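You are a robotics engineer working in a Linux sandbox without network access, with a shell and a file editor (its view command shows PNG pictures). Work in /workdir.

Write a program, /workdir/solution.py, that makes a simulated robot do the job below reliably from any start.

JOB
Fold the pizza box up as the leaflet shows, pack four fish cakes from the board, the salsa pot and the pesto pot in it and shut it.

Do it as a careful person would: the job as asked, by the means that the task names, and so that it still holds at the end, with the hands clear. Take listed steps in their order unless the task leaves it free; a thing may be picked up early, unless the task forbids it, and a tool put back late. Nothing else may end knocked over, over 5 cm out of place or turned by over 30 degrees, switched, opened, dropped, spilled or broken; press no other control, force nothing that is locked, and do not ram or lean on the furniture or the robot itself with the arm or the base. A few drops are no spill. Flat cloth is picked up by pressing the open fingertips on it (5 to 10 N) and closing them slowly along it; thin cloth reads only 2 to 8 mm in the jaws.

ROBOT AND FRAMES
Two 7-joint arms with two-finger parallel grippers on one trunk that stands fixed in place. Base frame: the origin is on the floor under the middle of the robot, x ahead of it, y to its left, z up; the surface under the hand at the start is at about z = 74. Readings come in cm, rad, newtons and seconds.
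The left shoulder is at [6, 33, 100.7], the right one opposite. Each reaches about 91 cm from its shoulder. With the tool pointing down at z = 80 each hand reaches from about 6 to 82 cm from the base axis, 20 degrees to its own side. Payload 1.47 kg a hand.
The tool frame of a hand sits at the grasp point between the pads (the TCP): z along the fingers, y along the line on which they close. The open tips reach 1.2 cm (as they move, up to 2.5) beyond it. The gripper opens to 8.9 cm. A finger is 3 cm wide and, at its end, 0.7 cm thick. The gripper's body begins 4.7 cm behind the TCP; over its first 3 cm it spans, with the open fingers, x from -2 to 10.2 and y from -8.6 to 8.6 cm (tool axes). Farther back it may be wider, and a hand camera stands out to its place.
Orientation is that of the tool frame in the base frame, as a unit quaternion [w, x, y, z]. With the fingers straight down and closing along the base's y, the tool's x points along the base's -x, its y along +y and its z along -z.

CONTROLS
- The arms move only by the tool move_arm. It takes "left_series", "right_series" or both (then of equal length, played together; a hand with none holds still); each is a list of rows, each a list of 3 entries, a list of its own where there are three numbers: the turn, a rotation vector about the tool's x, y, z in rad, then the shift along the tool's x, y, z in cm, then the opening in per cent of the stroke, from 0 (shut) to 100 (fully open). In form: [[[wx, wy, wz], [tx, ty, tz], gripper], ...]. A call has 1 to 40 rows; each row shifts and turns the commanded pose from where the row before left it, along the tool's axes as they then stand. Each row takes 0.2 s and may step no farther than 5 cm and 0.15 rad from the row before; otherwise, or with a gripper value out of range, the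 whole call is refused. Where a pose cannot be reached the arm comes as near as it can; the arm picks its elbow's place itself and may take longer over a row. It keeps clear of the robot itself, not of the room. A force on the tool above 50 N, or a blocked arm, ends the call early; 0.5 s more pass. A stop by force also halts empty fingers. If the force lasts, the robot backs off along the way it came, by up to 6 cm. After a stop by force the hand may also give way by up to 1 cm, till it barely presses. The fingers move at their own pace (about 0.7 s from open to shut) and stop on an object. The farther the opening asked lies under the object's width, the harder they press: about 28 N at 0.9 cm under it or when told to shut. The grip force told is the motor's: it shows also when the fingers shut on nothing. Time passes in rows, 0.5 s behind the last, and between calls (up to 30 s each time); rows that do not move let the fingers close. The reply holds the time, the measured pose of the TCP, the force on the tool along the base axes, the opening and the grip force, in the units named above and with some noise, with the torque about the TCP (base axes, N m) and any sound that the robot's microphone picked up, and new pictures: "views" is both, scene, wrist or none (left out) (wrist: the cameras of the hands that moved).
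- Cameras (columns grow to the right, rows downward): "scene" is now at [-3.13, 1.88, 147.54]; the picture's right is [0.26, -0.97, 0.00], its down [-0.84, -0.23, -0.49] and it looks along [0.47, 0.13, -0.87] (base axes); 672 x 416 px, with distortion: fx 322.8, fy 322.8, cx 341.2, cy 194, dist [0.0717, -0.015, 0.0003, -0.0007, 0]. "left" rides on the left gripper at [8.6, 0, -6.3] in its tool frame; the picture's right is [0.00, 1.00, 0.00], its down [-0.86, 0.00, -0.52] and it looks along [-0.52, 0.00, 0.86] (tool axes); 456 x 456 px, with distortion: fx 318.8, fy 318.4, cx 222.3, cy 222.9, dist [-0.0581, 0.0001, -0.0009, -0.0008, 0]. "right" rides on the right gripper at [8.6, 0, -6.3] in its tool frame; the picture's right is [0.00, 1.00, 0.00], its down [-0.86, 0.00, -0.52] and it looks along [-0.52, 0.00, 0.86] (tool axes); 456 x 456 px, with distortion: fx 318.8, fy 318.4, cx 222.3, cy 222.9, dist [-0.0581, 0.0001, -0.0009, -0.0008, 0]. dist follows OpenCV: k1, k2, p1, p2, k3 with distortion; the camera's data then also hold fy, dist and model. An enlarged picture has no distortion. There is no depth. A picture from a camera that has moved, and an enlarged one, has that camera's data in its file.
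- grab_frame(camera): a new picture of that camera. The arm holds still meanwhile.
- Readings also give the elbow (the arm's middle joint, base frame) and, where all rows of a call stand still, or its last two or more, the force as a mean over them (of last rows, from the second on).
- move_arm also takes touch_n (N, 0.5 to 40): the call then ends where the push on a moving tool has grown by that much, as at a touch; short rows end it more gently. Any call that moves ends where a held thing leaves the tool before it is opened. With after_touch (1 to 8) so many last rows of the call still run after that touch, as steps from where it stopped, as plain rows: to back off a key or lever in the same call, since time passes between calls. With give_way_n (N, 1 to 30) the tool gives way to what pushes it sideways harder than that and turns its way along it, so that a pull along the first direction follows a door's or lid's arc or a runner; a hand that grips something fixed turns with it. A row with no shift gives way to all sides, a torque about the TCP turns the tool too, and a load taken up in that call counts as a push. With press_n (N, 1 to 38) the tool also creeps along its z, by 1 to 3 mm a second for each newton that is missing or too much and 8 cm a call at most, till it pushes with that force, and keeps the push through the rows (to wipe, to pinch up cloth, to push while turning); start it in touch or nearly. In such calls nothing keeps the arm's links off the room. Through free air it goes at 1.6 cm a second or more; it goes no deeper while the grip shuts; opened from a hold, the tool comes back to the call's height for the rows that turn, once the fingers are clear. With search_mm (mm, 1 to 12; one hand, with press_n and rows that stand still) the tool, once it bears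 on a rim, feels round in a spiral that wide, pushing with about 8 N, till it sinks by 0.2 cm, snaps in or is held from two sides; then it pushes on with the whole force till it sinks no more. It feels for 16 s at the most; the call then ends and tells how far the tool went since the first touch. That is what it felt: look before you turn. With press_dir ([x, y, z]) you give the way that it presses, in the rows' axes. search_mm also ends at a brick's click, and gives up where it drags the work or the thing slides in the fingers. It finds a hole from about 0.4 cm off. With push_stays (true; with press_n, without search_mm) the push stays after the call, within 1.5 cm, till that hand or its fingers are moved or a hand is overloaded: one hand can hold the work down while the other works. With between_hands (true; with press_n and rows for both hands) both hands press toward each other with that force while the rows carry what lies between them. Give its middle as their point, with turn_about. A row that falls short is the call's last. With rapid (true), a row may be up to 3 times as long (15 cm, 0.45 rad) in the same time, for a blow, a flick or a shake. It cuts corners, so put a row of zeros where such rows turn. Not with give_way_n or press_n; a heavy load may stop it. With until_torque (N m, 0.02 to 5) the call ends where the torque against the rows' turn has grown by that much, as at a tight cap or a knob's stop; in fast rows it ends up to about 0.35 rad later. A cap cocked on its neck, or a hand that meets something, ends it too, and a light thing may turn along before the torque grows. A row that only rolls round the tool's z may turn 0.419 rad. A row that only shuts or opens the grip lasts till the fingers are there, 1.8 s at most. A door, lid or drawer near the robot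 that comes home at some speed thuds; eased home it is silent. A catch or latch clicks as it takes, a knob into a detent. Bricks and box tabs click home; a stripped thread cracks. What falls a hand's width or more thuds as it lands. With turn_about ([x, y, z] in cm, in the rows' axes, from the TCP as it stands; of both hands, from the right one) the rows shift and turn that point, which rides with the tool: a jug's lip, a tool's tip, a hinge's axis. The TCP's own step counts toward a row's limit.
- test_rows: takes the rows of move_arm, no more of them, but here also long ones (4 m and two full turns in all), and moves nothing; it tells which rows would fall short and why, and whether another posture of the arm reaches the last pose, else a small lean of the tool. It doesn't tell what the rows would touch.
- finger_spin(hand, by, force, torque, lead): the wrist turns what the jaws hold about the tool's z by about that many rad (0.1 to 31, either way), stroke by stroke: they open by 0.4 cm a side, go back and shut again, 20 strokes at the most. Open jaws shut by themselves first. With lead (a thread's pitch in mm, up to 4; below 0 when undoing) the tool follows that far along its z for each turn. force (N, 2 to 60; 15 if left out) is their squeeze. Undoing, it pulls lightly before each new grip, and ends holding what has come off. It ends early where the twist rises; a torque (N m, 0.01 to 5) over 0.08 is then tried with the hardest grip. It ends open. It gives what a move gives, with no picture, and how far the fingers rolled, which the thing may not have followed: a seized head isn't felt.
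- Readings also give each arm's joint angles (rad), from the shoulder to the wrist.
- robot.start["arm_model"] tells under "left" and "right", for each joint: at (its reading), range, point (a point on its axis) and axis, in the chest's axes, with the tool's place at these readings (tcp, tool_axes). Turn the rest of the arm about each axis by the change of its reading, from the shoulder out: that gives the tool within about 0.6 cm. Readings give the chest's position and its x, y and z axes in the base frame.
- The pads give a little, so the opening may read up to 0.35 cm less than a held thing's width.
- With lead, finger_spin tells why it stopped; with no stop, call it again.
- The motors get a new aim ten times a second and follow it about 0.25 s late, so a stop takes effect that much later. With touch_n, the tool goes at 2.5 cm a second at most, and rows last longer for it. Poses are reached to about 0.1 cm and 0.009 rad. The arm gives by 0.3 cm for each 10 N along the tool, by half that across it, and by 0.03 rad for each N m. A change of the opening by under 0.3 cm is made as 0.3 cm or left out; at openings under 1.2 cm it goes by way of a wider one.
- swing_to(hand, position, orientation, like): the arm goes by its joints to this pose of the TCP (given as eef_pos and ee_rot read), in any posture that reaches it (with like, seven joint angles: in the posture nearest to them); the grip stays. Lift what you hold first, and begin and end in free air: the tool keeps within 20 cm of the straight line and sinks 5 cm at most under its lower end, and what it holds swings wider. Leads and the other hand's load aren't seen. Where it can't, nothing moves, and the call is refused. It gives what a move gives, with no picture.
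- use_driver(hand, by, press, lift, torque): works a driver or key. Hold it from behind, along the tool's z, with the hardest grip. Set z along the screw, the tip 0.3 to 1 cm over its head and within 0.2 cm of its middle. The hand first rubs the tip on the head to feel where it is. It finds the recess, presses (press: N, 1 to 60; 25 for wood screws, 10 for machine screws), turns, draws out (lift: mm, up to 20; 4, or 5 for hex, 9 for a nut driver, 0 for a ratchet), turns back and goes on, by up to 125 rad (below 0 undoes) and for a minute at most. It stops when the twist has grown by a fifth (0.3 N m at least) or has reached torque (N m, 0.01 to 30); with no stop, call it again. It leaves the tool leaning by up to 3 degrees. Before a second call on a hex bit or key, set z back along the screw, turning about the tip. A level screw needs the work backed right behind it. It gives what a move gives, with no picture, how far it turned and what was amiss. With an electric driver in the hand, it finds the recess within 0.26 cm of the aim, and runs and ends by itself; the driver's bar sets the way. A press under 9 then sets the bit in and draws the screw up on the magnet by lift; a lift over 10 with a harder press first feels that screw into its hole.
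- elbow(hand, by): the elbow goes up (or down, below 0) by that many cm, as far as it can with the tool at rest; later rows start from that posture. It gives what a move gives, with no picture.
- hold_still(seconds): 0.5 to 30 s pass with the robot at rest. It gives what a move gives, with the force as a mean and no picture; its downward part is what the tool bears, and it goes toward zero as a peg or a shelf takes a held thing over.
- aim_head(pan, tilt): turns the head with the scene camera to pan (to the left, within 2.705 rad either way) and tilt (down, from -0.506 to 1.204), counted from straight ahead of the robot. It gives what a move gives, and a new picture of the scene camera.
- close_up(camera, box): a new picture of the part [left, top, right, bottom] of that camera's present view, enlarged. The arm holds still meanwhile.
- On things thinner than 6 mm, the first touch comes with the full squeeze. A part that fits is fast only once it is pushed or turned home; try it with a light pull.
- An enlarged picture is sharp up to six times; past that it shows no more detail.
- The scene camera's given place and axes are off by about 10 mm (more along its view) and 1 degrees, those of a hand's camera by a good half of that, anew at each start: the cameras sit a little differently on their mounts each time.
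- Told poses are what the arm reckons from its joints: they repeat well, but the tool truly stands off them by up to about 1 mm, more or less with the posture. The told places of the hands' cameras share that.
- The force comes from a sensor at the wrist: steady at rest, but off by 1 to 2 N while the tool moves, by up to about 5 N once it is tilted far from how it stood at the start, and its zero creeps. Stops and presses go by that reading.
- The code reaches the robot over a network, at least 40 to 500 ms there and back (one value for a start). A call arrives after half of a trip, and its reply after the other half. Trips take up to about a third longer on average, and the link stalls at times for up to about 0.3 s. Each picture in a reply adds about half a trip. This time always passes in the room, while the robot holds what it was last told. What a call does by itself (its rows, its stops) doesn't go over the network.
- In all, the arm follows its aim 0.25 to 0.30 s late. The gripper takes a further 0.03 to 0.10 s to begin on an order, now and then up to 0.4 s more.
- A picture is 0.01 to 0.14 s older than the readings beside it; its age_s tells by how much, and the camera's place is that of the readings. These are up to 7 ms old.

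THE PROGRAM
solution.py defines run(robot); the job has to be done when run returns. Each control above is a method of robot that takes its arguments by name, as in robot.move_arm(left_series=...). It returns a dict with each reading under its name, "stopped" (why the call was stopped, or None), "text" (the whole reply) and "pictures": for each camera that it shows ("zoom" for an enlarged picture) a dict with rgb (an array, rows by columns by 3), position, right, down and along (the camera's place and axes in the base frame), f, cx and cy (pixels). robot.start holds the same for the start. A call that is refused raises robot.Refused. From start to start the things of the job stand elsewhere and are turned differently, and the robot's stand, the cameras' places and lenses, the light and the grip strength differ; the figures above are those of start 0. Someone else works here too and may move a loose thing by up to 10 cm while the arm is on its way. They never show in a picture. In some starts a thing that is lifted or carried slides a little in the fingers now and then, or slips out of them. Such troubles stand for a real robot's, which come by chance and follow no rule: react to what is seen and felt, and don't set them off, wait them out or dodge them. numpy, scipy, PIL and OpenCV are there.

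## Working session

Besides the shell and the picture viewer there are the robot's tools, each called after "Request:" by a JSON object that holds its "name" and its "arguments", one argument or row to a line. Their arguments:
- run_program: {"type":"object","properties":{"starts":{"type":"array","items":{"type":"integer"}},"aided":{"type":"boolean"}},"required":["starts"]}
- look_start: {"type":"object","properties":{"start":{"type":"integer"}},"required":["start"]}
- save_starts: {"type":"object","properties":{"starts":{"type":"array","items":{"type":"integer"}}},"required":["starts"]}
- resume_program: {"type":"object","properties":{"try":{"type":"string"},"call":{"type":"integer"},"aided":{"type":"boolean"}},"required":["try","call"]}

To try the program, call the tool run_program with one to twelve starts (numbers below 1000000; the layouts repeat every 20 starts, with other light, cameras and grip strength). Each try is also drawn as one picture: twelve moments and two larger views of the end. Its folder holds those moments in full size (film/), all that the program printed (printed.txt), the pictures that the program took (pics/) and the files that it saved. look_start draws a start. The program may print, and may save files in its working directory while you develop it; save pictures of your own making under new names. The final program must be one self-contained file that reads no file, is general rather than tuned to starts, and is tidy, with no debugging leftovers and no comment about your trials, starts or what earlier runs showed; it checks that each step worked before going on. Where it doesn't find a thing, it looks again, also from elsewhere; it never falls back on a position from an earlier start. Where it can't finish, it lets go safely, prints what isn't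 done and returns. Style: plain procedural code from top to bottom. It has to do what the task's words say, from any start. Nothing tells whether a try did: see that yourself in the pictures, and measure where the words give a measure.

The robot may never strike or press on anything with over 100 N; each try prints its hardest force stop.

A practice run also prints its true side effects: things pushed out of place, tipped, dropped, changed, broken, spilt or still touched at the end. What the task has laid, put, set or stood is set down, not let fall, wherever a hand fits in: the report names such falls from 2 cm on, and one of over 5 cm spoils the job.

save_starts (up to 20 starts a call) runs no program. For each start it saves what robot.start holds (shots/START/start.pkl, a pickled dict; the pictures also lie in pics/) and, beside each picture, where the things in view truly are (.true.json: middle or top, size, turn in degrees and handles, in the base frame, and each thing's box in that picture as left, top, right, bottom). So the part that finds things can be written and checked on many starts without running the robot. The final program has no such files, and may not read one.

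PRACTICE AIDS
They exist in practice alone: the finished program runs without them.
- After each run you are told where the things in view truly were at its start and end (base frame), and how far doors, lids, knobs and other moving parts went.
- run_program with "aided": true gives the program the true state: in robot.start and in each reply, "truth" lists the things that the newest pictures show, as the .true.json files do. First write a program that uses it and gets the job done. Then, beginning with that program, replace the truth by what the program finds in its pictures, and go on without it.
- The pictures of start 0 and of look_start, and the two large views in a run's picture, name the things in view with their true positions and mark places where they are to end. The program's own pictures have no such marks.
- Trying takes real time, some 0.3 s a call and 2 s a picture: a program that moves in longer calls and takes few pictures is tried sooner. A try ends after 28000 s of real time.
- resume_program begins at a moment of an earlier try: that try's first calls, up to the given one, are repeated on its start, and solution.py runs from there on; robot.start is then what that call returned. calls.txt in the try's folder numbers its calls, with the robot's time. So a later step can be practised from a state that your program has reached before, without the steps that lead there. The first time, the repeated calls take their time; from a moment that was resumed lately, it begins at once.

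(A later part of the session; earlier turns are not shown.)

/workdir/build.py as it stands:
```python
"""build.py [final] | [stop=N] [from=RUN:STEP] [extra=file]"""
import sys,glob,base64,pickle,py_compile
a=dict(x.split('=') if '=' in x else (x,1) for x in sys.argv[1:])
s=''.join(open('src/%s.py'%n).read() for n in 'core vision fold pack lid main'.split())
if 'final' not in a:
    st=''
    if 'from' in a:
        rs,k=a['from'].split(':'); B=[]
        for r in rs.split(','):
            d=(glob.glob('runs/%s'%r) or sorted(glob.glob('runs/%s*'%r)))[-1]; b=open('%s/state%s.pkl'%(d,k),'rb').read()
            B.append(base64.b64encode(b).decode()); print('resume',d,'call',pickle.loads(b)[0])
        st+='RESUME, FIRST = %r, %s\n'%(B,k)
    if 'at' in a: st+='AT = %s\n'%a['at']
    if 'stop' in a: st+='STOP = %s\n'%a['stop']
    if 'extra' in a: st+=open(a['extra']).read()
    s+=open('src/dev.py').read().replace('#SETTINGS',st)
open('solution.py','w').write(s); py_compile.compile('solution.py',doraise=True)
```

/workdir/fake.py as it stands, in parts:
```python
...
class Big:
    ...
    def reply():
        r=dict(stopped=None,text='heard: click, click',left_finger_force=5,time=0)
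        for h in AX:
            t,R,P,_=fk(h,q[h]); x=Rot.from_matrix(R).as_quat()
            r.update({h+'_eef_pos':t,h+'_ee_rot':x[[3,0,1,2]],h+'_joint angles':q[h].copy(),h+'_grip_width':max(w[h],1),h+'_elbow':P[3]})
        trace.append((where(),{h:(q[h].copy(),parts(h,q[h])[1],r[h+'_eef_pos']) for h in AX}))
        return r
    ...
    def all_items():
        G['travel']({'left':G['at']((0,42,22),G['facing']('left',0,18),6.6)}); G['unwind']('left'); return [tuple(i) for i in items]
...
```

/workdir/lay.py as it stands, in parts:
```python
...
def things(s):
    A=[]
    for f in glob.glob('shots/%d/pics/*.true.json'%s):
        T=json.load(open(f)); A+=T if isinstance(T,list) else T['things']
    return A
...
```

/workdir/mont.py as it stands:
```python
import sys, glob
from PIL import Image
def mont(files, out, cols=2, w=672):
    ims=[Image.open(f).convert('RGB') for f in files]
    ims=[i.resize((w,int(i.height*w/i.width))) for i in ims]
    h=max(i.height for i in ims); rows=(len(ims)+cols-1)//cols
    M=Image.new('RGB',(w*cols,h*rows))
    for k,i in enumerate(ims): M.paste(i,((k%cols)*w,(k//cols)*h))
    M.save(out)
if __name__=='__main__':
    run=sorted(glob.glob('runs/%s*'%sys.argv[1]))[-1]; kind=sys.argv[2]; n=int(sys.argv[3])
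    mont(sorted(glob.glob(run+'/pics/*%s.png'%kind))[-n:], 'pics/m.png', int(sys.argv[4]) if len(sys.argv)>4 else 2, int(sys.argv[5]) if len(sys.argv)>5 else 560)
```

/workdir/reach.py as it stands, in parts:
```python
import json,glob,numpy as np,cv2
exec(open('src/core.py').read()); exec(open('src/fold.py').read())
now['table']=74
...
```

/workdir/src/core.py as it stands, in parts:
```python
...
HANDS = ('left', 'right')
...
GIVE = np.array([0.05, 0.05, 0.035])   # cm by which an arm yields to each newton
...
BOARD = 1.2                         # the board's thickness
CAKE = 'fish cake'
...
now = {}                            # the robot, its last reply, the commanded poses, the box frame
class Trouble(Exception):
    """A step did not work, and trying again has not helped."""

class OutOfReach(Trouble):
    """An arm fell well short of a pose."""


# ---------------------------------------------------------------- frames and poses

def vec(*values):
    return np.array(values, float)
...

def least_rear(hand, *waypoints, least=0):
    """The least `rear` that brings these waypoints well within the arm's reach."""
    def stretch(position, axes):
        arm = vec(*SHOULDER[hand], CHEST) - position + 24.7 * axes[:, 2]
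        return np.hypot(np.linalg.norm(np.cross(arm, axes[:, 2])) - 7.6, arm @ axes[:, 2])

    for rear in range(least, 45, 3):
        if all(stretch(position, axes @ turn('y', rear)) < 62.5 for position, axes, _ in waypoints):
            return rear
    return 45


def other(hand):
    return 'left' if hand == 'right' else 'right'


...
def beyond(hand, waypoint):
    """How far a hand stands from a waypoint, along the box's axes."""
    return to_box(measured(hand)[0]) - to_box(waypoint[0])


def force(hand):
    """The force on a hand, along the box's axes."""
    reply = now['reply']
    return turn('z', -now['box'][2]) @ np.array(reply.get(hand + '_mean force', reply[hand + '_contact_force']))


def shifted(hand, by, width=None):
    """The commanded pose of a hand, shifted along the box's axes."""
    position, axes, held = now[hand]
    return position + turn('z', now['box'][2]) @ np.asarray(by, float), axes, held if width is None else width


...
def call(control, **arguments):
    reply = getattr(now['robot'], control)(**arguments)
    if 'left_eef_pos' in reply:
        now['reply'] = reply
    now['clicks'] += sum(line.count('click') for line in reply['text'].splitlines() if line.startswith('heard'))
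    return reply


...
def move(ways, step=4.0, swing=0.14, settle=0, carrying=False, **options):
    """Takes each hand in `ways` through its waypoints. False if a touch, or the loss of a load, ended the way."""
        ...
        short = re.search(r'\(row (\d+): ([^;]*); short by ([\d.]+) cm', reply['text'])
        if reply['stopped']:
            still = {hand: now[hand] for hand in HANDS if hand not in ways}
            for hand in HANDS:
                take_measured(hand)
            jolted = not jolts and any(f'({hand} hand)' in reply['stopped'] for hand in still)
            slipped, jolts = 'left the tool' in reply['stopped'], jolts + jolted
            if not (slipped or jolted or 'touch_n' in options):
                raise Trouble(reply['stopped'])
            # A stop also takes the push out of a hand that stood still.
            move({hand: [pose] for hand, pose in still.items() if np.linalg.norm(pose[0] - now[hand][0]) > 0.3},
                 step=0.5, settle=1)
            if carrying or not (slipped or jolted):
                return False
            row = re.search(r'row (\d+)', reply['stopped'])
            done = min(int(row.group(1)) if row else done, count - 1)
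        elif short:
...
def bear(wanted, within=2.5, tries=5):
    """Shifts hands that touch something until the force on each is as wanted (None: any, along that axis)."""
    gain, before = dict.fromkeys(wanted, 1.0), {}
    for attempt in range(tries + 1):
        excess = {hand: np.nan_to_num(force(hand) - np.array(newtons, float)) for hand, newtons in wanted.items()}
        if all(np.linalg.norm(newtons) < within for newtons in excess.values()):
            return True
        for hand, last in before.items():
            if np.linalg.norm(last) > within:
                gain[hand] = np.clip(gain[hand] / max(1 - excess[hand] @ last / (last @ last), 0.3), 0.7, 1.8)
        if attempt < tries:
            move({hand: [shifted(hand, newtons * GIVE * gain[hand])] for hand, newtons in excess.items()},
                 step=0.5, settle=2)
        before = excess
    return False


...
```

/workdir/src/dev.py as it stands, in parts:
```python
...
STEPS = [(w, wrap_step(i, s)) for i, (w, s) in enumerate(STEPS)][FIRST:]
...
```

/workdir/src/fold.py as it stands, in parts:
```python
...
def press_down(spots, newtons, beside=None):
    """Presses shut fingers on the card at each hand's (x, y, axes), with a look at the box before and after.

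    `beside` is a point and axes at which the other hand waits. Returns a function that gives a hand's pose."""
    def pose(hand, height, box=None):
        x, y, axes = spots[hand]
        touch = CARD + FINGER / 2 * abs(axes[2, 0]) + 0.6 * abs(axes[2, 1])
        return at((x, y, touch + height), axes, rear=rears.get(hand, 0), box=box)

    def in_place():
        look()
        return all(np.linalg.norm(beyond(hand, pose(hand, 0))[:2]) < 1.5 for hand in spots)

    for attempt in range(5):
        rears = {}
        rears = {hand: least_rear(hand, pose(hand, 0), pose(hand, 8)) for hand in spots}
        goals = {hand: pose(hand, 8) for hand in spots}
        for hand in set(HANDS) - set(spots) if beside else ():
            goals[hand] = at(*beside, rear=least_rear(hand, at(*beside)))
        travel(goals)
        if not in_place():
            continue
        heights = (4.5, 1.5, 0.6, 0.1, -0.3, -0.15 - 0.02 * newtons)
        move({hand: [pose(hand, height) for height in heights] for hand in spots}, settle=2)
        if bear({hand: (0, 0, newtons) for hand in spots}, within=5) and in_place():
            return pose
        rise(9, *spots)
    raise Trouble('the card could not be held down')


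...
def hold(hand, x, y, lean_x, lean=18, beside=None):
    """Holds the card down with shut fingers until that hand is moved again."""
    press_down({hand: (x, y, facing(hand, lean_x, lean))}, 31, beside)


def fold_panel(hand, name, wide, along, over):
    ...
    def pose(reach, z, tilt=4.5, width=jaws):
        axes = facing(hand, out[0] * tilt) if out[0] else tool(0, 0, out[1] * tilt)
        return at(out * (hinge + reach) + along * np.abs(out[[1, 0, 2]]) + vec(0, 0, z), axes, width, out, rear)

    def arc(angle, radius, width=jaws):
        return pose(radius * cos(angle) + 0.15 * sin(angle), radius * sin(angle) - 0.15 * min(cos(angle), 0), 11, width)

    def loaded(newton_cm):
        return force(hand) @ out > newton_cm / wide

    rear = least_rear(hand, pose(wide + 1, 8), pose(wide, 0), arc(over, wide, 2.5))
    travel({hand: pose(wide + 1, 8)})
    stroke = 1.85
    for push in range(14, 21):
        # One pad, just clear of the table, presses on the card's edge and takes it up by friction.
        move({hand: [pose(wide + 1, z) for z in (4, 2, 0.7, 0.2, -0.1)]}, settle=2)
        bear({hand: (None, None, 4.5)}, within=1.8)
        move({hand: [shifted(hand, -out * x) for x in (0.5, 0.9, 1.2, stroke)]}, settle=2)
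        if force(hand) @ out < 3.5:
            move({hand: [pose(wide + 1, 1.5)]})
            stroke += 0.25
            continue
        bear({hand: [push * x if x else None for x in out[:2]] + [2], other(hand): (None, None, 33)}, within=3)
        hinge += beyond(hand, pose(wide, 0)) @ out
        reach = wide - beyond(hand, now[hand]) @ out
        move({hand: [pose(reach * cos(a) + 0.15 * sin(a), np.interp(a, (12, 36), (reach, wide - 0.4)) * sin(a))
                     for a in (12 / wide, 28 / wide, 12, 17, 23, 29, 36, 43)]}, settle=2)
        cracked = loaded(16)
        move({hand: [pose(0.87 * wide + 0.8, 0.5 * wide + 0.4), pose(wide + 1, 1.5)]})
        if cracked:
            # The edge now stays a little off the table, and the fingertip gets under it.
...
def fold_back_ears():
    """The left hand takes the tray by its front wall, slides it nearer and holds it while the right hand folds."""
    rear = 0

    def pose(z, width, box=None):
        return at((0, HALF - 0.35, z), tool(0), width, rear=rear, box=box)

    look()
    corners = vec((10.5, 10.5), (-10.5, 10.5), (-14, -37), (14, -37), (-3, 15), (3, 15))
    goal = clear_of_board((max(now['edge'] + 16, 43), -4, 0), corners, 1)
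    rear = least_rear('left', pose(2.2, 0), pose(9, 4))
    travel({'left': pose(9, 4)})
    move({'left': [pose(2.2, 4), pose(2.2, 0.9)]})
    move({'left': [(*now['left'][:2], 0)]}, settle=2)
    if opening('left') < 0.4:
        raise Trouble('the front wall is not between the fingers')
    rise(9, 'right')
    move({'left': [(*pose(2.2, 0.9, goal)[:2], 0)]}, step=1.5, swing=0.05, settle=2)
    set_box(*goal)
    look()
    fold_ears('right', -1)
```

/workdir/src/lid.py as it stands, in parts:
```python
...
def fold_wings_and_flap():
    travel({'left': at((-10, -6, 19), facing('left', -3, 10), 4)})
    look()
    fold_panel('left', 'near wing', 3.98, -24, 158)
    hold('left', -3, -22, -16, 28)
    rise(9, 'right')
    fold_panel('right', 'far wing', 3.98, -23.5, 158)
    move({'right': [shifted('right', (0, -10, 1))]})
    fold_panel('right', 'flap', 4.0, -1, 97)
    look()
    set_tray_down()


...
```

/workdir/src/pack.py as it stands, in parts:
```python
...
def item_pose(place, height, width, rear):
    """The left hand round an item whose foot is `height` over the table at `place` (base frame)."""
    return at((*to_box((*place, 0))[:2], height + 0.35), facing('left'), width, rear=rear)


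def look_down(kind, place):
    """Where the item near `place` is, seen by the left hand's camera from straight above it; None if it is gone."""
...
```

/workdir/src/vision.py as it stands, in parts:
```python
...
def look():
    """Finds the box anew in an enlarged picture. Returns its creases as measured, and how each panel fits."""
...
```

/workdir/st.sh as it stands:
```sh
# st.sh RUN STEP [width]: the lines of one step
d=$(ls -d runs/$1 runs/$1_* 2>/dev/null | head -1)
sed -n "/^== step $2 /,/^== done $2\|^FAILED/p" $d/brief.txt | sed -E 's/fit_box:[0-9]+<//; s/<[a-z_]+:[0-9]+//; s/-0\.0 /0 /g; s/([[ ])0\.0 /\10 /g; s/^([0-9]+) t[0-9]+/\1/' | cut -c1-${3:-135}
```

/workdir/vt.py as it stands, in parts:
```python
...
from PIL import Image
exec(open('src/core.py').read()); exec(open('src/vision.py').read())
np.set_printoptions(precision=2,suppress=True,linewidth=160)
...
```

```bash
cd /workdir && python3 - <<'E'
s=open('src/core.py').read()
s=s.replace('''def least_rear(hand, *waypoints, least=0):
    """The least `rear` that brings these waypoints well within the arm's reach."""''','''def least_rear(hand, *waypoints, least=0, reach=62.5):
    """The least `rear` that keeps the wrist within `reach` of the shoulder at these waypoints."""''').replace("< 62.5 for position","< reach for position")
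open('src/core.py','w').write(s)
s=open('src/fold.py').read()
s=s.replace('''    def in_place():
        look()
        return all(np.linalg.norm(beyond(hand, pose(hand, 0))[:2]) < 1.5 for hand in spots)
''','''    def in_place(height):
        look()
        return all(np.linalg.norm(beyond(hand, pose(hand, height))) < 1.6 for hand in spots)
''').replace("if not in_place():","if not in_place(8):").replace("within=5) and in_place():","within=5) and in_place(0):")
s=s.replace("least_rear(hand, pose(hand, 0), pose(hand, 8)) for hand in spots}","least_rear(hand, pose(hand, 0), pose(hand, 8), reach=63.7) for hand in spots}")
s=s.replace("max(now['edge'] + 16, 43)","max(now['edge'] + 15.5, 43)")
open('src/fold.py','w').write(s)
s=open('src/lid.py').read()
s=s.replace("hold('left', -3, -22, -16, 28)","hold('left', -3.5, -20, -20, 32)").replace("'far wing', 3.98, -23.5, 158","'far wing', 3.98, -21.5, 158").replace("'flap', 4.0, -1, 97","'flap', 4.0, -2, 97")
open('src/lid.py','w').write(s)
E
python3 build.py from=079_start4:7; sh st.sh 079_start6 8 170 | head -70
```

```text
resume runs/079_start4 call 185
== step 8 pack call 248
   fit 249 look:561 [43.0 -10.5 -0.4] share 0.88/212 box[-0.06 -0.04 0.40] fbe=87(4/4) nbe=83(0/0) nw=94(24/24) fw=92(28/28) f=59(18/31) bw=37(10/10)
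250 all_items:974 L[-0.1 42.0 21.9] F[0.4 -0.4 0.8] w6.6 g0.0 
251 unwind:281 L[0 42.0 22.0] F[0.3 -0.2 0.2] w6.6 g0.0 R[9.3 -29.5 24.2] F[0.5 -0.2 0.2] w3.5 g0.1 
   items 252 f[9.8 22.7] a20.3 e[-0.05 -0.10] f[8.4 31.2] a20.3 e[-0.02 -0.13] f[1.5 21.4] a20.1 e[-0.08 -0.10] f[0.1 29.8] a20.0 e[-0.03 -0.12] s[4.9 38.9] a4.6 e[-2.03 
   fit 253 look:561 [43.0 -10.2 -0.4] share 0.86/213 box[-0.05 -0.27 0.40] fbe=80(4/4) nbe=83(0/0) nw=88(24/24) fw=92(25/27) f=56(18/31) bw=37(7/10)
254 look_down:964 L[1.5 26.2 6.9] F[0.4 -0.5 0.6] w6.6 g0.1 
   items 255 f[1.5 21.4] a19.7 e[-0.09 0.14]
256 pack_item:997 L[1.4 21.4 1.9] F[0.3 -0.4 0.3] w6.6 g0.1 
257 pack_item:998 L[1.5 21.4 1.9] F[0.2 -0.1 0.3] w4.5 g1.9 
258 pack_item:1007 L[3.8 -5.6 1.0] F[0.1 -0.3 0.4] w4.5 g2.0 
259 pack_item:1010 L[3.8 -5.6 1.1] F[0.1 -0.2 0.3] w5.6 g0.1 
260 pack_item:1011 L[3.7 -5.5 6.7] F[-0.1 0.2 -0.5] w5.6 g0.0 
261 look_down:964 L[9.9 27.7 6.9] F[0.3 0.1 0.8] w6.6 g0.1 
   items 262 f[9.8 22.8] a19.7 e[-0.08 0.17]
263 pack_item:997 L[9.8 22.8 1.9] F[0.5 0.1 0.2] w6.6 g0.0 
264 pack_item:998 L[9.9 22.8 2.0] F[0.6 -0.2 -0.1] w4.5 g2.0 
265 pack_item:1007 L[-1.7 -1.9 2.3] F[0.1 -0.2 0.9] w4.4 g0.8 
  ! 265 pack_item:1007 stopped in row 24 (left hand): the held thing left the tool; the commanded pose is now the measured one
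266 rise:288 L[-1.8 -1.9 7.0] F[0.4 -0.1 0.7] w4.4 g0.0 
267 all_items:974 L[0.1 42.0 22.0] F[0.2 -0.3 0.3] w6.6 g0.1 
   items 268 f[3.0 -5.5] a21.6 e[-0.65 0.14] f[-2.4 -1.1] a21.4 e[-0.60 0.09] f[8.4 31.0] a20.2 e[0.01 -0.11] f[0.1 29.6] a20.0 e[-0.02 -0.11] s[5.0 38.7] a4.7 e[-1.97 -1
   fit 269 look:561 [42.9 -10.6 -0.2] share 0.87/211 box[-0.05 -0.03 0.20] fbe=89(4/4) nbe=83(0/0) nw=94(24/24) fw=92(27/27) f=61(18/31) bw=37(10/10)
270 look_down:964 L[0.3 35.0 6.8] F[0.4 -0.1 0.3] w6.6 g0.0 
   items 271 f[0.2 30.2] a19.6 e[-0.05 0.15]
272 pack_item:997 L[0.3 30.2 1.9] F[0.4 -0.4 0.9] w6.6 g0.0 
273 pack_item:998 L[0.2 30.2 2.0] F[0.4 -0.2 0.4] w4.5 g2.4 
274 pack_item:1007 L[-3.1 0.3 2.3] F[0.7 -0.1 0.2] w4.5 g3.2 
  ! 274 pack_item:1007 stopped in row 26 (left hand): the held thing left the tool; the commanded pose is now the measured one
275 rise:288 L[-3.1 0.4 6.9] F[0.1 0 -0.2] w4.5 g2.3 
276 all_items:974 L[-0.1 42.0 22.0] F[0.1 0 0.6] w6.6 g0.1 
   items 277 f[3.0 -5.2] a21.7 e[-0.65 0.13] f[-3.8 1.2] a21.6 e[-0.49 0.03] f[-2.7 -3.7] a20.7 e[-0.44 0.08] f[8.5 31.3] a20.3 e[-0.02 -0.12] s[5.1 39.0] a4.5 e[-2.05 -1
   fit 278 look:561 [42.9 -10.5 -0.3] share 0.82/212 box[-0.05 -0.08 0.31] fbe=88(4/4) nbe=83(0/0) nw=94(24/24) fw=92(26/27) f=60(18/31) bw=37(8/10)
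279 look_down:964 L[8.4 36.4 6.9] F[0.9 -0.3 0.3] w6.6 g0.1 
   items 280 f[8.4 31.5] a19.7 e[-0.05 0.19] s[7.5 37.9] a1.2 e[0.47 -2.38]
281 pack_item:997 L[8.4 31.6 1.9] F[0 -0.1 0.0] w6.6 g0.1 
282 pack_item:998 L[8.4 31.6 2.1] F[0.1 0 0.2] w4.6 g3.8 
  ! 282 pack_item:998 stopped in row 5 (left hand): the held thing left the tool; the commanded pose is now the measured one
283 pack_item:998 L[8.4 31.6 2.1] F[-0.4 -0.1 2.3] w4.6 g2.2 
284 pack_item:1007 L[3.5 -0.3 1.2] F[0.3 -0.1 0.3] w4.6 g1.8 
285 pack_item:1010 L[3.6 -0.3 1.2] F[0.5 0 0.6] w5.6 g0.0 
286 pack_item:1011 L[3.6 -0.3 6.8] F[0.1 0.3 0.5] w5.6 g0.2 
287 look_down:964 L[-2.7 43.1 7.0] F[0.2 0.7 0.7] w6.6 g0.0 
   items 288 s[4.5 39.4] a0.9 e[-2.51 -0.82] p[-1.3 39.2] a2.1 e[-0.02 0.24]
289 look_down:964 L[-1.4 44.2 7.0] F[0.4 0.2 0.5] w6.6 g0.0 
   items 290 s[5.7 40.0] a0.7 e[-1.34 -0.22] p[-1.3 39.1] a2.1 e[-0.06 0.18]
291 pack_item:997 L[-1.4 39.1 2.0] F[0.5 0 0.6] w6.6 g0.0 
292 pack_item:998 L[-1.4 39.1 2.0] F[0.5 -0.1 0.4] w5.0 g1.9 
293 pack_item:1007 L[3.7 5.1 1.2] F[0.6 0.2 0.1] w5.0 g1.7 
294 pack_item:1010 L[3.7 5.1 1.2] F[0.4 0 0.5] w5.6 g0.1 
295 pack_item:1011 L[3.7 5.1 6.9] F[0.3 -0.1 0.7] w5.6 g0.0 
296 look_down:964 L[5.0 44.0 7.1] F[0.6 0.1 0.7] w6.6 g0.1 
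   items 297 s[7.1 40.4] a2.1 e[0.03 0.19]
298 look_down:964 L[7.1 45.5 7.0] F[0.3 0.2 0.5] w6.6 g0.1 
   items 299 s[7.0 40.4] a2.1 e[-0.07 0.15]
300 pack_item:997 L[6.9 40.4 2.0] F[0.4 -0.1 0.8] w6.6 g0.0 
301 pack_item:998 L[6.9 40.5 2.1] F[0.5 0.2 0.6] w5.0 g1.1 
302 pack_item:1007 L[-3.8 5.0 1.2] F[0.3 -0.2 2.3] w4.9 g1.5 
303 pack_item:1010 L[-3.8 4.9 1.1] F[-0.1 -0.2 0.6] w5.6 g0.0 
304 pack_item:1011 L[-3.9 5.0 6.8] F[0 0.2 0.2] w5.6 g0.0 
305 all_items:974 L[-0.2 42.0 22.0] F[0.4 -0.3 0.9] w6.6 g0.2 
306 unwind:281 L[0 41.9 22.0] F[0.6 -0.2 0.5] w6.6 g0.1 R[9.3 -29.4 24.2] F[0.9 -0.1 0.4] w3.5 g0.1 
   items 307 f[3.0 -5.1] a21.9 e[-0.66 0.24] f[-2.6 -4.2] a21.7 e[-0.58 0.24] f[2.8 -0.2] a20.7 e[-0.65 0.17] f[-4.0 0.6] a20.2 e[-0.61 0.16] s[-3.9 5.2] a1.4 e[0.01 0.46
   fit 308 look:561 [42.9 -10.6 -0.3] share 0.85/212 box[-0.05 -0.04 0.25] fbe=89(4/4) nbe=83(0/0) nw=93(24/24) fw=92(27/27) f=60(18/31) bw=37(10/10)
== done 8 t599 [42.9 -10.6 -0.3] box[-0.05 -0.04 0.25] bw=37 fw=90 iw=98 lbe=88 lf=58 lfe=90 llw=90 ls=89 rbe=91 rfe=90 rlw=96 rs=91 wt=81
```

Request:
{"name": "resume_program", "arguments": {
  "try": "079_start4",
  "call": 185,
  "aided": true
}}

```text
start 4: the program ran to its end; ended at 449 s after 27 calls; force stops 0; side effects: none; picture: runs/085_start4/film.png
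truly, at the start (base frame, cm): pizza box middle [50.4, -31.0, 74.1], turned -177.0 degrees; fish cake middle [55.0, 1.9, 76.2], turned -167.0 degrees; pizza box inside top [50.4, -31.2, 74.3], turned -177.0 degrees; fish cake middle [61.7, -3.2, 76.2], turned 143.0 degrees; fish cake middle [60.2, 8.7, 76.2], turned -67.0 degrees; fish cake middle [66.9, 3.6, 76.2], turned -117.0 degrees; salsa pot middle [72.4, 10.8, 76.5], turned -37.0 degrees; pesto pot middle [65.7, 15.8, 76.5], turned -17.0 degrees; pizza box back wall middle [51.0, -43.1, 74.1], turned to -0.0 degrees (shut 90.0, open 0.0); pizza box right side middle [38.3, -31.7, 74.1], turned to 0.0 degrees (shut 90.0, open 0.0); pizza box left side middle [62.4, -30.3, 74.1], turned to 0.0 degrees (shut 90.0, open 0.0); pizza box front wall middle [49.7, -18.9, 74.1], turned to -0.0 degrees (shut 90.0, open 0.0); pizza box right back ear middle [39.0, -43.7, 74.1], turned to 0.0 degrees (shut 90.0, open 0.0); pizza box wall top middle [49.6, -16.2, 74.1], turned to -0.0 degrees (shut 90.0, open 0.0); pizza box left back ear middle [63.1, -42.4, 74.1], turned to 0.0 degrees (shut 90.0, open 0.0); pizza box right front ear middle [37.7, -19.4, 74.1], turned to -0.0 degrees (shut 90.0, open 0.0)
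truly, at the end (base frame, cm): pizza box middle [52.0, -22.8, 79.7], turned 179.0 degrees; fish cake middle [55.0, 1.9, 76.2], turned -167.0 degrees; pizza box inside top [52.0, -23.0, 79.8], turned 179.0 degrees; fish cake middle [61.7, -3.2, 76.2], turned 143.0 degrees; fish cake middle [60.2, 8.7, 76.2], turned -67.0 degrees; fish cake middle [66.9, 3.6, 76.2], turned -117.0 degrees; pizza box wall top middle [52.1, -18.0, 89.1], turned to 81.5 degrees (shut 90.0, open 0.0); pizza box right side middle [42.4, -24.0, 81.7], turned to 91.6 degrees (shut 90.0, open 0.0); pizza box right front ear middle [45.5, -16.4, 87.0], turned to 89.6 degrees (shut 90.0, open 0.0); pizza box inner wall middle [52.2, -17.0, 87.0], turned to 97.5 degrees (shut 90.0, open 0.0); pizza box front wall middle [52.2, -16.3, 87.3], turned to 89.5 degrees (shut 90.0, open 0.0); pizza box right back ear middle [44.9, -31.5, 76.3], turned to 91.9 degrees (shut 90.0, open 0.0); pizza box left front ear middle [58.9, -16.8, 87.1], turned to 89.6 degrees (shut 90.0, open 0.0); pizza box left side middle [61.7, -24.5, 81.7], turned to 89.0 degrees (shut 90.0, open 0.0); pizza box lid flap middle [51.2, -55.8, 74.2], turned to 0.1 degrees (shut 90.0, open 0.0); pizza box back wall middle [51.8, -33.1, 74.2], turned to 36.0 degrees (shut 90.0, open 0.0)
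truly, parts that move: pizza box back wall turns from 90 (shut) to 0 (open) degrees: -0 at the start, -0 to 37 on the way, 36 at the end; pizza box right side turns from 90 (shut) to 0 (open) degrees: 0 at the start, 0 to 91.6 on the way, 91.6 at the end; pizza box left side turns from 90 (shut) to 0 (open) degrees: 0 at the start, 0 to 90.5 on the way, 89 at the end; pizza box front wall turns from 90 (shut) to 0 (open) degrees: -0 at the start, -0 to 90.6 on the way, 89.5 at the end; pizza box right back ear turns from 90 (shut) to 0 (open) degrees: 0 at the start, -7 to 159.5 on the way, 91.9 at the end; pizza box wall top turns from 90 (shut) to 0 (open) degrees: -0 at the start, -0 to 98 on the way, 81.5 at the end; pizza box left back ear turns from 90 (shut) to 0 (open) degrees: 0 at the start, 0 to 89.2 on the way, 89.2 at the end; pizza box right front ear turns from 90 (shut) to 0 (open) degrees: -0 at the start, -0 to 93.8 on the way, 89.6 at the end
  ! 209 bear:235<press_down:684 stopped in row 4 (left hand): the arm was blocked (hand on something outside); the commanded pose is now the measured one
FAILED at 209 fold_wings_and_flap box[0.01 -2.07 0.27] tilt36 bw=36 fw=90 iw=98 lbe=89 lfe=90 ls=89 rbe=92 rfe=90 rlw=95 rs=92 wt=82
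Stopped: stopped in row 4 (left hand): the arm was blocked (hand on something outside); the commanded pose is now the measured one. Not done: fold the wings and the flap in; pack the box; shut the box
t449 212 bw=36 fw=90 iw=98 lbe=89 lfe=90 ls=89 rbe=92 rfe=90 rlw=95 rs=92 wt=82
```

```bash
cd /workdir && sh st.sh 085 7 150 | sed -n '17,40p'; grep -A12 "^# 20[5-9] " runs/085_start4/log.txt | grep -E "^#|left_(eef|joint|elbow|mean|contact|ft)|stopped" | cut -c1-160; python3 mont.py 085 zoom 2
```

```text
201 fold_panel:794 L[-5.1 -24.1 2.6] F[-5.2 0.2 3.3] w2.5 g1.8 rlw=159
202 fold_panel:795 L[-5.1 -24.1 2.6] F[-4.7 -1.2 3.5] w2.5 g1.7 R[2.8 -24.2 0.7] F[5.0 0.1 30.8] w0.0 g20.3 
203 fold_panel:797 L[-10.9 -23.9 9.0] F[-0.8 -0.3 0.3] w6.3 g0.0 rlw=95
204 press_down:679 L[-3.6 -19.9 8.9] F[-0.3 0 -0.1] w0.0 g21.7 
   fit 205 look:561 [52.0 -20.8 -1.3] share 1.00/87 box[0.01 -2.07 0.27] tilt36 fbe=83(0/0) nbe=83(0/0) f=37(2/2) nw=91(19/19)
206 press_down:683 L[-3.6 -20.0 1.2] F[-3.2 4.8 9.9] w0.0 g21.2 
207 bear:235 L[-3.6 -20.0 1.2] F[-2.6 2.9 15.5] w0.0 g21.2 
208 bear:235 L[-3.6 -20.0 1.2] F[-1.7 3.7 22.9] w0.0 g21.2 
209 bear:235 L[-3.6 -20.1 1.4] F[2.2 -1.7 24.6] w0.0 g21.5 
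  ! 209 bear:235 stopped in row 4 (left hand): the arm was blocked (hand on something outside); the commanded pose is now the measured one
FAILED at 209 fold_wings_and_flap box[0.01 -2.07 0.27] tilt36 bw=36 fw=90 iw=98 lbe=89 lfe=90 ls=89 rbe=92 rfe=90 rlw=95 rs=92 wt=82
# 205 close_up {'camera': 'scene', 'box': [393, 85, 598, 216]} {}
# 206 move_arm {} {'left_series': 8}
left_eef_pos: [47.32, -39.47, 77.1]
left_contact_force: [-3.0, 5.0, 10.0]
left_mean force: [-3.11, 4.91, 9.88]
left_ft_torque: [0.1, -0.02, 0.08]
left_joint angles: [1.26, 1.33, -0.435, 0.827, 0.771, 0.431, -1.019]
left_elbow: [17.19, 5.51, 103.09]
# 207 move_arm {} {'left_series': 4}
left_eef_pos: [47.3, -39.45, 77.08]
left_contact_force: [-2.4, 3.0, 15.6]
left_mean force: [-2.56, 2.96, 15.49]
left_ft_torque: [0.07, -0.05, 0.06]
left_joint angles: [1.262, 1.323, -0.424, 0.846, 0.778, 0.405, -1.038]
left_elbow: [17.1, 5.52, 103.3]
# 208 move_arm {} {'left_series': 5}
left_eef_pos: [47.28, -39.42, 77.05]
left_contact_force: [-1.6, 3.7, 22.9]
left_mean force: [-1.61, 3.69, 22.88]
left_ft_torque: [0.08, -0.17, 0.07]
left_joint angles: [1.264, 1.316, -0.414, 0.866, 0.784, 0.379, -1.052]
left_elbow: [16.9, 5.39, 103.39]
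# 209 move_arm {} {'left_series': 4}
left_eef_pos: [47.29, -39.44, 77.24]
left_contact_force: [-1.1, 1.1, 2.2]
left_mean force: [2.18, -1.79, 24.64]
left_ft_torque: [0.01, 0.03, 0.03]
left_joint angles: [1.265, 1.3, -0.391, 0.897, 0.784, 0.339, -1.077]
left_elbow: [16.8, 5.41, 103.92]
```

View /workdir/pics/m.png

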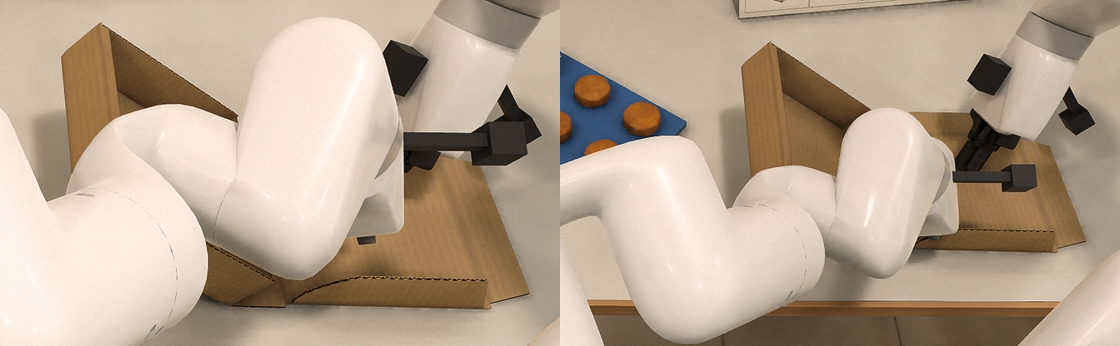

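```bash
cd /workdir && sh st.sh 079_start4 1 150 | grep -E "press_down|bear" | head -12; sh st.sh 079_start4 0 150 | grep -E "press_down|bear" | head -6; grep -h "blocked" runs/*/brief.txt | cut -c1-140 | tail; grep -l "blocked" runs/*/log.txt
```

```text
25 press_down:679 L[-4.1 1.5 8.7] F[-0.1 0.3 0.2] w0.0 g22.5 R[12.5 -1.6 9.0] F[-0.1 0 0.2] w0.0 g22.9 
27 press_down:683 L[-3.9 1.3 0.9] F[-1.7 2.7 9.4] w0.0 g23.2 
28 bear:235 L[-3.9 1.3 0.9] F[-3.6 5.1 17.0] w0.0 g22.1 
29 bear:235 L[-3.9 1.3 0.9] F[-0.3 -0.5 22.7] w0.0 g21.9 
30 bear:235 L[-3.9 1.3 0.9] F[-2.2 4.3 29.1] w0.0 g21.8 
31 bear:235 L[-3.9 1.4 0.9] F[2.8 -4.5 26.1] w0.0 g22.1 
32 bear:235 L[-3.9 1.4 0.9] F[-2.3 2.6 30.7] w0.0 g22.2 
36 bear:235 R[12.0 -1.6 0.3] F[-0.2 -0.9 2.9] w7.1 g0.0 
41 bear:235 R[11.8 -1.5 0.2] F[0.1 -0.1 3.5] w7.2 g0.5 
43 bear:235 L[-4.1 1.5 0.8] F[-3.3 3.5 32.6] w0.0 g22.5 R[10.4 -1.5 0.6] F[13.7 0.4 1.6] w7.4 g7.9 
54 press_down:679 L[-12.5 1.5 8.9] F[0 -0.1 -0.2] w0.0 g22.8 R[4.0 -1.5 8.7] F[-0.1 0.2 0.0] w0.0 g20.3 
56 press_down:683 R[4.1 -1.5 0.7] F[-4.8 0.7 13.9] w0.0 g22.1 
4 press_down:679 L[0 10.1 8.6] F[-0.3 -0.1 -0.2] w0.0 g22.5 R[2.0 -28.0 8.7] F[-0.1 0.1 0.0] w0.0 g22.7 
6 press_down:683 L[0.1 10.0 0.8] F[-1.8 2.0 8.6] w0.0 g22.0 R[2.0 -28.0 0.7] F[-2.5 1.6 7.1] w0.0 g21.9 
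7 bear:235 L[0.1 10.0 0.8] F[-1.2 1.2 10.4] w0.0 g22.3 R[2.0 -28.0 0.7] F[-0.5 0.7 9.2] w0.0 g22.0 
8 bear:235 L[0.1 10.0 0.8] F[-0.3 -0.1 11.7] w0.0 g21.5 R[2.0 -28.0 0.7] F[-3.4 1.8 16.3] w0.0 g21.5 
  ! 209 bear:235<press_down:684 stopped in row 4 (left hand): the arm was blocked (hand on something outside); the commanded pose is now the
<run_path>.Trouble: stopped in row 4 (left hand): the arm was blocked (hand on something outside); the commanded pose is now the measured on
runs/085_start4/log.txt
```

```bash
cd /workdir && for d in runs/07[0-9]_* runs/06[0-9]_*; do n=$(grep -c "pack_item" $d/brief.txt); if [ $n -gt 5 ]; then echo "$d: $(grep -E 'pack_item' $d/brief.txt | grep -E ' w(4|5\.[0-2])' | sed -E 's/.* w([0-9.]+) g([0-9.]+).*/\1:\2/' | tr '\n' ' ') left:$(sed -n '/^== step 8/,/^== done 8/p' $d/brief.txt | grep -c 'left the tool') shut:$(grep -m1 -oE 'w0.0 g[0-9.]+' $d/brief.txt)"; fi; done; python3 - <<'E'
import lay
for t in lay.things(0):
    if 'cake' in t['name'] or 'pot' in t['name']: print(t)
E
```

```text
runs/076_start15: 5.0:17.2 5.0:17.0 5.0:17.1 5.0:17.8 4.3:4.5 4.3:4.3 4.5:2.7 4.5:2.1 4.5:1.5 4.5:1.7 4.5:2.9 4.5:2.9 4.5:2.3  left:1 shut:w0.0 g22.5
w0.0 g22.6
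runs/079_start6: 4.5:1.9 4.5:2.0 4.5:2.0 4.4:0.8 4.4:0.0 4.5:2.4 4.5:3.2 4.5:2.3 4.6:3.8 4.6:2.2 4.6:1.8 5.0:1.9 5.0:1.7 5.0:1.1 4.9:1.5  left:3 shut:w0.0 g16.4
w0.0 g16.0
runs/079_start8: 4.5:2.0 4.5:2.1 4.6:2.1 4.6:2.4 4.5:2.0 4.5:1.8 4.4:2.5 4.4:2.1 5.0:17.7 5.0:17.4 5.0:18.0 5.0:18.4  left:0 shut:w0.0 g22.4
w0.0 g22.7
runs/063_start0: 5.0:17.3 5.0:17.1 5.0:18.5 5.0:18.6 4.6:2.0 4.6:2.1 4.6:2.4 4.6:1.9 4.5:2.7 4.6:2.4 4.6:1.4 4.6:1.7  left:0 shut:w0.0 g23.0
runs/065_start14: 4.5:1.9 4.6:2.5 4.5:2.0 4.5:1.9 5.0:16.9 5.0:16.8 4.5:3.1 4.5:2.7 4.5:2.2 4.5:1.8 5.0:16.8 5.0:17.5  left:0 shut:w0.0 g23.2
w0.0 g22.7
runs/067_start2: 4.3:2.8 4.3:2.6 4.5:0.9 4.5:1.5 4.5:1.9 4.4:3.2 4.4:3.3 4.4:2.2 4.4:1.8 5.0:27.5 5.0:27.6 5.0:17.4 5.0:17.7  left:1 shut:w0.0 g22.7
w0.0 g21.9
{'name': 'fish cake', 'centre': [44.7, 29.6, 76.2], 'size': [5.0, 5.0, 2.1], 'yaw': 169.0, 'tilt': 0, 'foot_top_z': [75.2, 77.3], 'box': [278, 145, 297, 162]}
{'name': 'fish cake', 'centre': [34.0, 35.1, 76.2], 'size': [5.0, 5.0, 2.1], 'yaw': 19.0, 'tilt': 0, 'foot_top_z': [75.2, 77.3], 'box': [242, 171, 263, 191]}
{'name': 'fish cake', 'centre': [36.8, 26.9, 76.2], 'size': [5.0, 5.0, 2.1], 'yaw': 119.0, 'tilt': 0, 'foot_top_z': [75.2, 77.3], 'box': [277, 170, 296, 189]}
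{'name': 'fish cake', 'centre': [41.9, 37.8, 76.2], 'size': [5.0, 5.0, 2.1], 'yaw': 69.0, 'tilt': 0, 'foot_top_z': [75.2, 77.3], 'box': [245, 146, 265, 164]}
{'name': 'salsa pot', 'centre': [39.7, 18.4, 76.5], 'size': [5.0, 5.0, 2.7], 'yaw': -161.0, 'tilt': 0, 'foot_top_z': [75.2, 77.9], 'box': [311, 166, 331, 186]}
{'name': 'pesto pot', 'centre': [47.6, 21.1, 76.5], 'size': [5.0, 5.0, 2.7], 'yaw': -141.0, 'tilt': 0, 'foot_top_z': [75.2, 77.9], 'box': [310, 141, 330, 160]}
{'name': 'fish cake', 'centre': [44.7, 29.6, 76.2], 'size': [5.0, 5.0, 2.1], 'yaw': 169.0, 'tilt': 0, 'foot_top_z': [75.2, 77.3]}
{'name': 'fish cake', 'centre': [34.0, 35.1, 76.2], 'size': [5.0, 5.0, 2.1], 'yaw': 19.0, 'tilt': 0, 'foot_top_z': [75.2, 77.3]}
{'name': 'fish cake', 'centre': [36.8, 26.9, 76.2], 'size': [5.0, 5.0, 2.1], 'yaw': 119.0, 'tilt': 0, 'foot_top_z': [75.2, 77.3]}
{'name': 'fish cake', 'centre': [41.9, 37.8, 76.2], 'size': [5.0, 5.0, 2.1], 'yaw': 69.0, 'tilt': 0, 'foot_top_z': [75.2, 77.3]}
{'name': 'salsa pot', 'centre': [39.7, 18.4, 76.5], 'size': [5.0, 5.0, 2.7], 'yaw': -161.0, 'tilt': 0, 'foot_top_z': [75.2, 77.9], 'box': [396, 34, 462, 98]}
{'name': 'pesto pot', 'centre': [47.6, 21.1, 76.5], 'size': [5.0, 5.0, 2.7], 'yaw': -141.0, 'tilt': 0, 'foot_top_z': [75.2, 77.9], 'box': [403, 126, 460, 176]}
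{'name': 'fish cake', 'centre': [44.7, 29.6, 76.2], 'size': [5.0, 5.0, 2.1], 'yaw': 169.0, 'tilt': 0, 'foot_top_z': [75.2, 77.3], 'box': [63, 107, 113, 154]}
{'name': 'fish cake', 'centre': [34.0, 35.1, 76.2], 'size': [5.0, 5.0, 2.1], 'yaw': 19.0, 'tilt': 0, 'foot_top_z': [75.2, 77.3], 'box': [92, -12, 150, 50]}
{'name': 'fish cake', 'centre': [36.8, 26.9, 76.2], 'size': [5.0, 5.0, 2.1], 'yaw': 119.0, 'tilt': 0, 'foot_top_z': [75.2, 77.3], 'box': [18, 25, 75, 83]}
{'name': 'fish cake', 'centre': [41.9, 37.8, 76.2], 'size': [5.0, 5.0, 2.1], 'yaw': 69.0, 'tilt': 0, 'foot_top_z': [75.2, 77.3], 'box': [133, 79, 181, 130]}
{'name': 'salsa pot', 'centre': [39.7, 18.4, 76.5], 'size': [5.0, 5.0, 2.7], 'yaw': -161.0, 'tilt': 0, 'foot_top_z': [75.2, 77.9], 'box': [-22, 66, 3, 115]}
{'name': 'pesto pot', 'centre': [47.6, 21.1, 76.5], 'size': [5.0, 5.0, 2.7], 'yaw': -141.0, 'tilt': 0, 'foot_top_z': [75.2, 77.9], 'box': [-6, 138, 46, 182]}
```

```bash
cd /workdir && python3 - <<'E'
s=open('src/core.py').read()
s=s.replace('''class OutOfReach(Trouble):
    """An arm fell well short of a pose."""
''','''class OutOfReach(Trouble):
    """An arm fell well short of a pose."""


class Blocked(Trouble):
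    """An arm was stopped by what it pushed on."""
''').replace("raise Trouble(reply['stopped'])","raise Blocked(reply['stopped'])")
s=s.replace('''        if attempt < tries:
            move({hand: [shifted(hand, newtons * GIVE * gain[hand])] for hand, newtons in excess.items()},
                 step=0.5, settle=2)
        before = excess
    return False
''','''        before, poses = excess, {hand: [now[hand]] for hand in HANDS}
        try:
            move({hand: [shifted(hand, newtons * GIVE * gain[hand])] for hand, newtons in excess.items() if attempt < tries},
                 step=0.5, settle=2)
        except Blocked:
            move(poses, step=0.5, settle=2)
            break
    return False
''')
open('src/core.py','w').write(s)
s=open('src/fold.py').read()
s=s.replace('''        if bear({hand: (0, 0, newtons) for hand in spots}, within=5) and in_place(0):
''','''        bear({hand: (0, 0, newtons) for hand in spots}, within=5)
        if all(force(hand)[2] > 0.6 * newtons for hand in spots) and in_place(0):
''')
s=s.replace("    stroke = 1.85\n","    stroke, holding = 1.85, 33 if force(other(hand))[2] > 25 else None\n").replace("other(hand): (None, None, 33)}","other(hand): (None, None, holding)}")
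open('src/fold.py','w').write(s)
E
cat > x2.py <<'E'
def pack():
    look()
    items = [i for i in all_items() if i[0] == CAKE]
    for (kind, place, _), widths in zip(items, ((4.45, 4.13), (4.45, 4.13, 3.8), (4.45, 4.13, 3.8, 3.48))):
        place = look_down(kind, place)
        pose = lambda h, w: item_pose(place, h, w, 15)
        move({'left': [pose(5.5, 6.6), pose(BOARD + .8, 6.6), pose(BOARD, 6.6)]}, step=3)
        move({'left': [pose(BOARD, 5.3)]})
        for w in widths:
            move({'left': [pose(BOARD, w)]}, settle=3); call('hold_still', seconds=1)
        move({'left': [pose(BOARD + 2, w), pose(BOARD, w)]}, step=1, settle=2)
        move({'left': [pose(BOARD, 6.6)] * 2 + [pose(6, 6.6)]})
STEPS[8] = ('pack', pack)
E
python3 build.py from=079_start6,079_start8:8 stop=8 extra=x2.py
```

```text
resume runs/079_start6 call 248
resume runs/079_start8 call 253
```

Request:
{"name": "resume_program", "arguments": {
  "try": "079_start6",
  "call": 248,
  "aided": true
}}

```text
start 6: the program ran to its end; ended at 549 s after 40 calls; force stops 0; side effects: none; picture: runs/086_start6/film.png
truly, at the start (base frame, cm): pizza box middle [39.8, -21.0, 74.1], turned -176.0 degrees; fish cake middle [44.7, 11.0, 76.2], turned -121.0 degrees; pizza box inside top [39.8, -21.2, 74.3], turned -176.0 degrees; fish cake middle [53.0, 12.3, 76.2], turned -171.0 degrees; fish cake middle [51.6, 20.8, 76.2], turned -71.0 degrees; fish cake middle [43.3, 19.5, 76.2], turned -21.0 degrees; salsa pot middle [50.2, 29.7, 76.5], turned 9.0 degrees; pesto pot middle [41.9, 28.4, 76.5], turned 29.0 degrees; pizza box front wall middle [38.9, -9.0, 74.1], turned to -0.0 degrees (shut 90.0, open 0.0); pizza box left front ear middle [50.9, -8.0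, 74.1], turned to -0.0 degrees (shut 90.0, open 0.0); pizza box wall top middle [38.7, -6.3, 74.1], turned to -0.0 degrees (shut 90.0, open 0.0); pizza box left side middle [51.8, -20.2, 74.1], turned to 0.0 degrees (shut 90.0, open 0.0); pizza box inner wall middle [38.5, -3.6, 74.1], turned to 0.0 degrees (shut 90.0, open 0.0); pizza box right front ear middle [26.9, -9.7, 74.1], turned to -0.0 degrees (shut 90.0, open 0.0); pizza box right side middle [27.7, -21.9, 74.1], turned to 0.0 degrees (shut 90.0, open 0.0); pizza box back wall middle [40.6, -33.1, 74.1], turned to -0.0 degrees (shut 90.0, open 0.0)
truly, at the end (base frame, cm): pizza box middle [42.9, -10.5, 74.1], turned 180.0 degrees; fish cake middle [44.6, 11.0, 76.2], turned -121.0 degrees; pizza box inside top [42.9, -10.7, 74.3], turned 180.0 degrees; fish cake middle [52.9, 12.4, 76.2], turned -171.0 degrees; fish cake middle [51.5, 20.8, 76.2], turned -71.0 degrees; fish cake middle [43.3, 19.5, 76.2], turned -21.0 degrees; salsa pot middle [50.2, 29.7, 76.5], turned 9.0 degrees; pesto pot middle [41.9, 28.4, 76.5], turned 29.0 degrees; board middle [47.4, 20.4, 74.6], turned 9.0 degrees; pizza box wall top middle [43.0, -1.2, 79.0], turned to 81.2 degrees (shut 90.0, open 0.0); pizza box lid flap middle [42.8, -38.5, 89.9], turned to 58.2 degrees (shut 90.0, open 0.0); pizza box front wall middle [43.0, -0.8, 76.6], turned to 89.5 degrees (shut 90.0, open 0.0); pizza box inner wall middle [43.0, -1.6, 76.7], turned to 97.8 degrees (shut 90.0, open 0.0); pizza box right front ear middle [36.3, -1.2, 76.5], turned to 89.6 degrees (shut 90.0, open 0.0); pizza box left lid wing middle [52.1, -30.5, 84.2], turned to 90.0 degrees (shut 90.0, open 0.0); pizza box lid middle [42.9, -31.4, 82.5], turned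 to -0.4 degrees (shut 90.0, open 0.0)
truly, parts that move: pizza box front wall turns from 90 (shut) to 0 (open) degrees: -0 at the start, -0 to 90.6 on the way, 89.5 at the end; pizza box left front ear turns from 90 (shut) to 0 (open) degrees: -0 at the start, -27.9 to 153.9 on the way, 89.6 at the end; pizza box wall top turns from 90 (shut) to 0 (open) degrees: -0 at the start, -0 to 98.8 on the way, 81.2 at the end; pizza box left side turns from 90 (shut) to 0 (open) degrees: 0 at the start, 0 to 146.7 on the way, 88.8 at the end; pizza box inner wall turns from 90 (shut) to 0 (open) degrees: 0 at the start, -4.5 to 109.3 on the way, 97.8 at the end; pizza box right front ear turns from 90 (shut) to 0 (open) degrees: -0 at the start, -24.1 to 152.7 on the way, 89.6 at the end; pizza box right side turns from 90 (shut) to 0 (open) degrees: 0 at the start, 0 to 144.8 on the way, 91.1 at the end; pizza box back wall turns from 90 (shut) to 0 (open) degrees: -0 at the start, -0 to 38 on the way, 37.1 at the end
t549 288 bw=37 fw=90 iw=98 lbe=88 lf=58 lfe=90 llw=90 ls=89 rbe=91 rfe=90 rlw=96 rs=91 wt=81
```

```bash
cd /workdir && sh st.sh 086 8 90 | grep -E " w[345]|!" | sed -E 's/ R\[.*//'
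```

```text
256 pack:1320 L[9.7 23.0 1.9] F[0.3 -0.5 0.1] w5.3 g0.1 
257 pack:1322 L[9.7 23.0 2.0] F[0 -0.5 0.4] w4.5 g2.2 
258 pack:1322 L[9.8 23.0 2.0] F[0 -0.4 0.4] w4.5 g2.0
259 pack:1322 L[9.8 23.0 2.0] F[-0.1 -0.4 0.6] w4.3 g5.9 
260 pack:1322 L[9.8 23.0 2.0] F[0 -0.4 0.5] w4.3 g3.8
261 pack:1323 L[9.8 23.1 2.0] F[0.3 -0.1 0.4] w4.3 g4.2 
266 pack:1320 L[8.3 31.6 2.0] F[-0.1 0.1 0.4] w5.3 g0.0 
267 pack:1322 L[8.4 31.5 1.9] F[0.2 0.1 0.6] w4.5 g2.3 
268 pack:1322 L[8.4 31.5 1.9] F[0.2 0.2 0.5] w4.5 g2.8
269 pack:1322 L[8.4 31.5 2.0] F[0.2 0.1 0.8] w4.3 g3.9 
270 pack:1322 L[8.4 31.5 2.0] F[0.2 0.1 0.8] w4.3 g4.0
271 pack:1322 L[8.4 31.5 1.9] F[0.3 0.1 0.8] w4.1 g8.3 
272 pack:1322 L[8.4 31.5 1.9] F[0.3 0.1 0.8] w4.1 g7.5
273 pack:1323 L[8.4 31.6 2.0] F[0.7 -0.1 0.1] w4.1 g7.3 
278 pack:1320 L[1.5 21.7 2.0] F[0.2 0 0.5] w5.3 g0.1 
279 pack:1322 L[1.5 21.6 2.0] F[0.2 -0.1 0.9] w4.5 g2.2 
280 pack:1322 L[1.5 21.6 2.0] F[0.3 -0.2 0.8] w4.5 g2.5
281 pack:1322 L[1.5 21.6 2.0] F[0.3 -0.2 0.8] w4.3 g4.1 
282 pack:1322 L[1.5 21.6 2.0] F[0.2 -0.2 0.7] w4.3 g4.1
283 pack:1322 L[1.5 21.6 2.1] F[0.3 -0.1 0.2] w4.1 g6.9 
284 pack:1322 L[1.5 21.6 2.1] F[0.3 -0.1 0.2] w4.1 g7.1
285 pack:1322 L[1.5 21.6 2.0] F[0.3 -0.1 0.2] w4.0 g11.2 
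286 pack:1322 L[1.5 21.6 2.0] F[0.3 -0.1 0.2] w4.0 g10.8
287 pack:1323 L[1.5 21.6 2.0] F[0.3 0 0.0] w4.0 g10.3 
```

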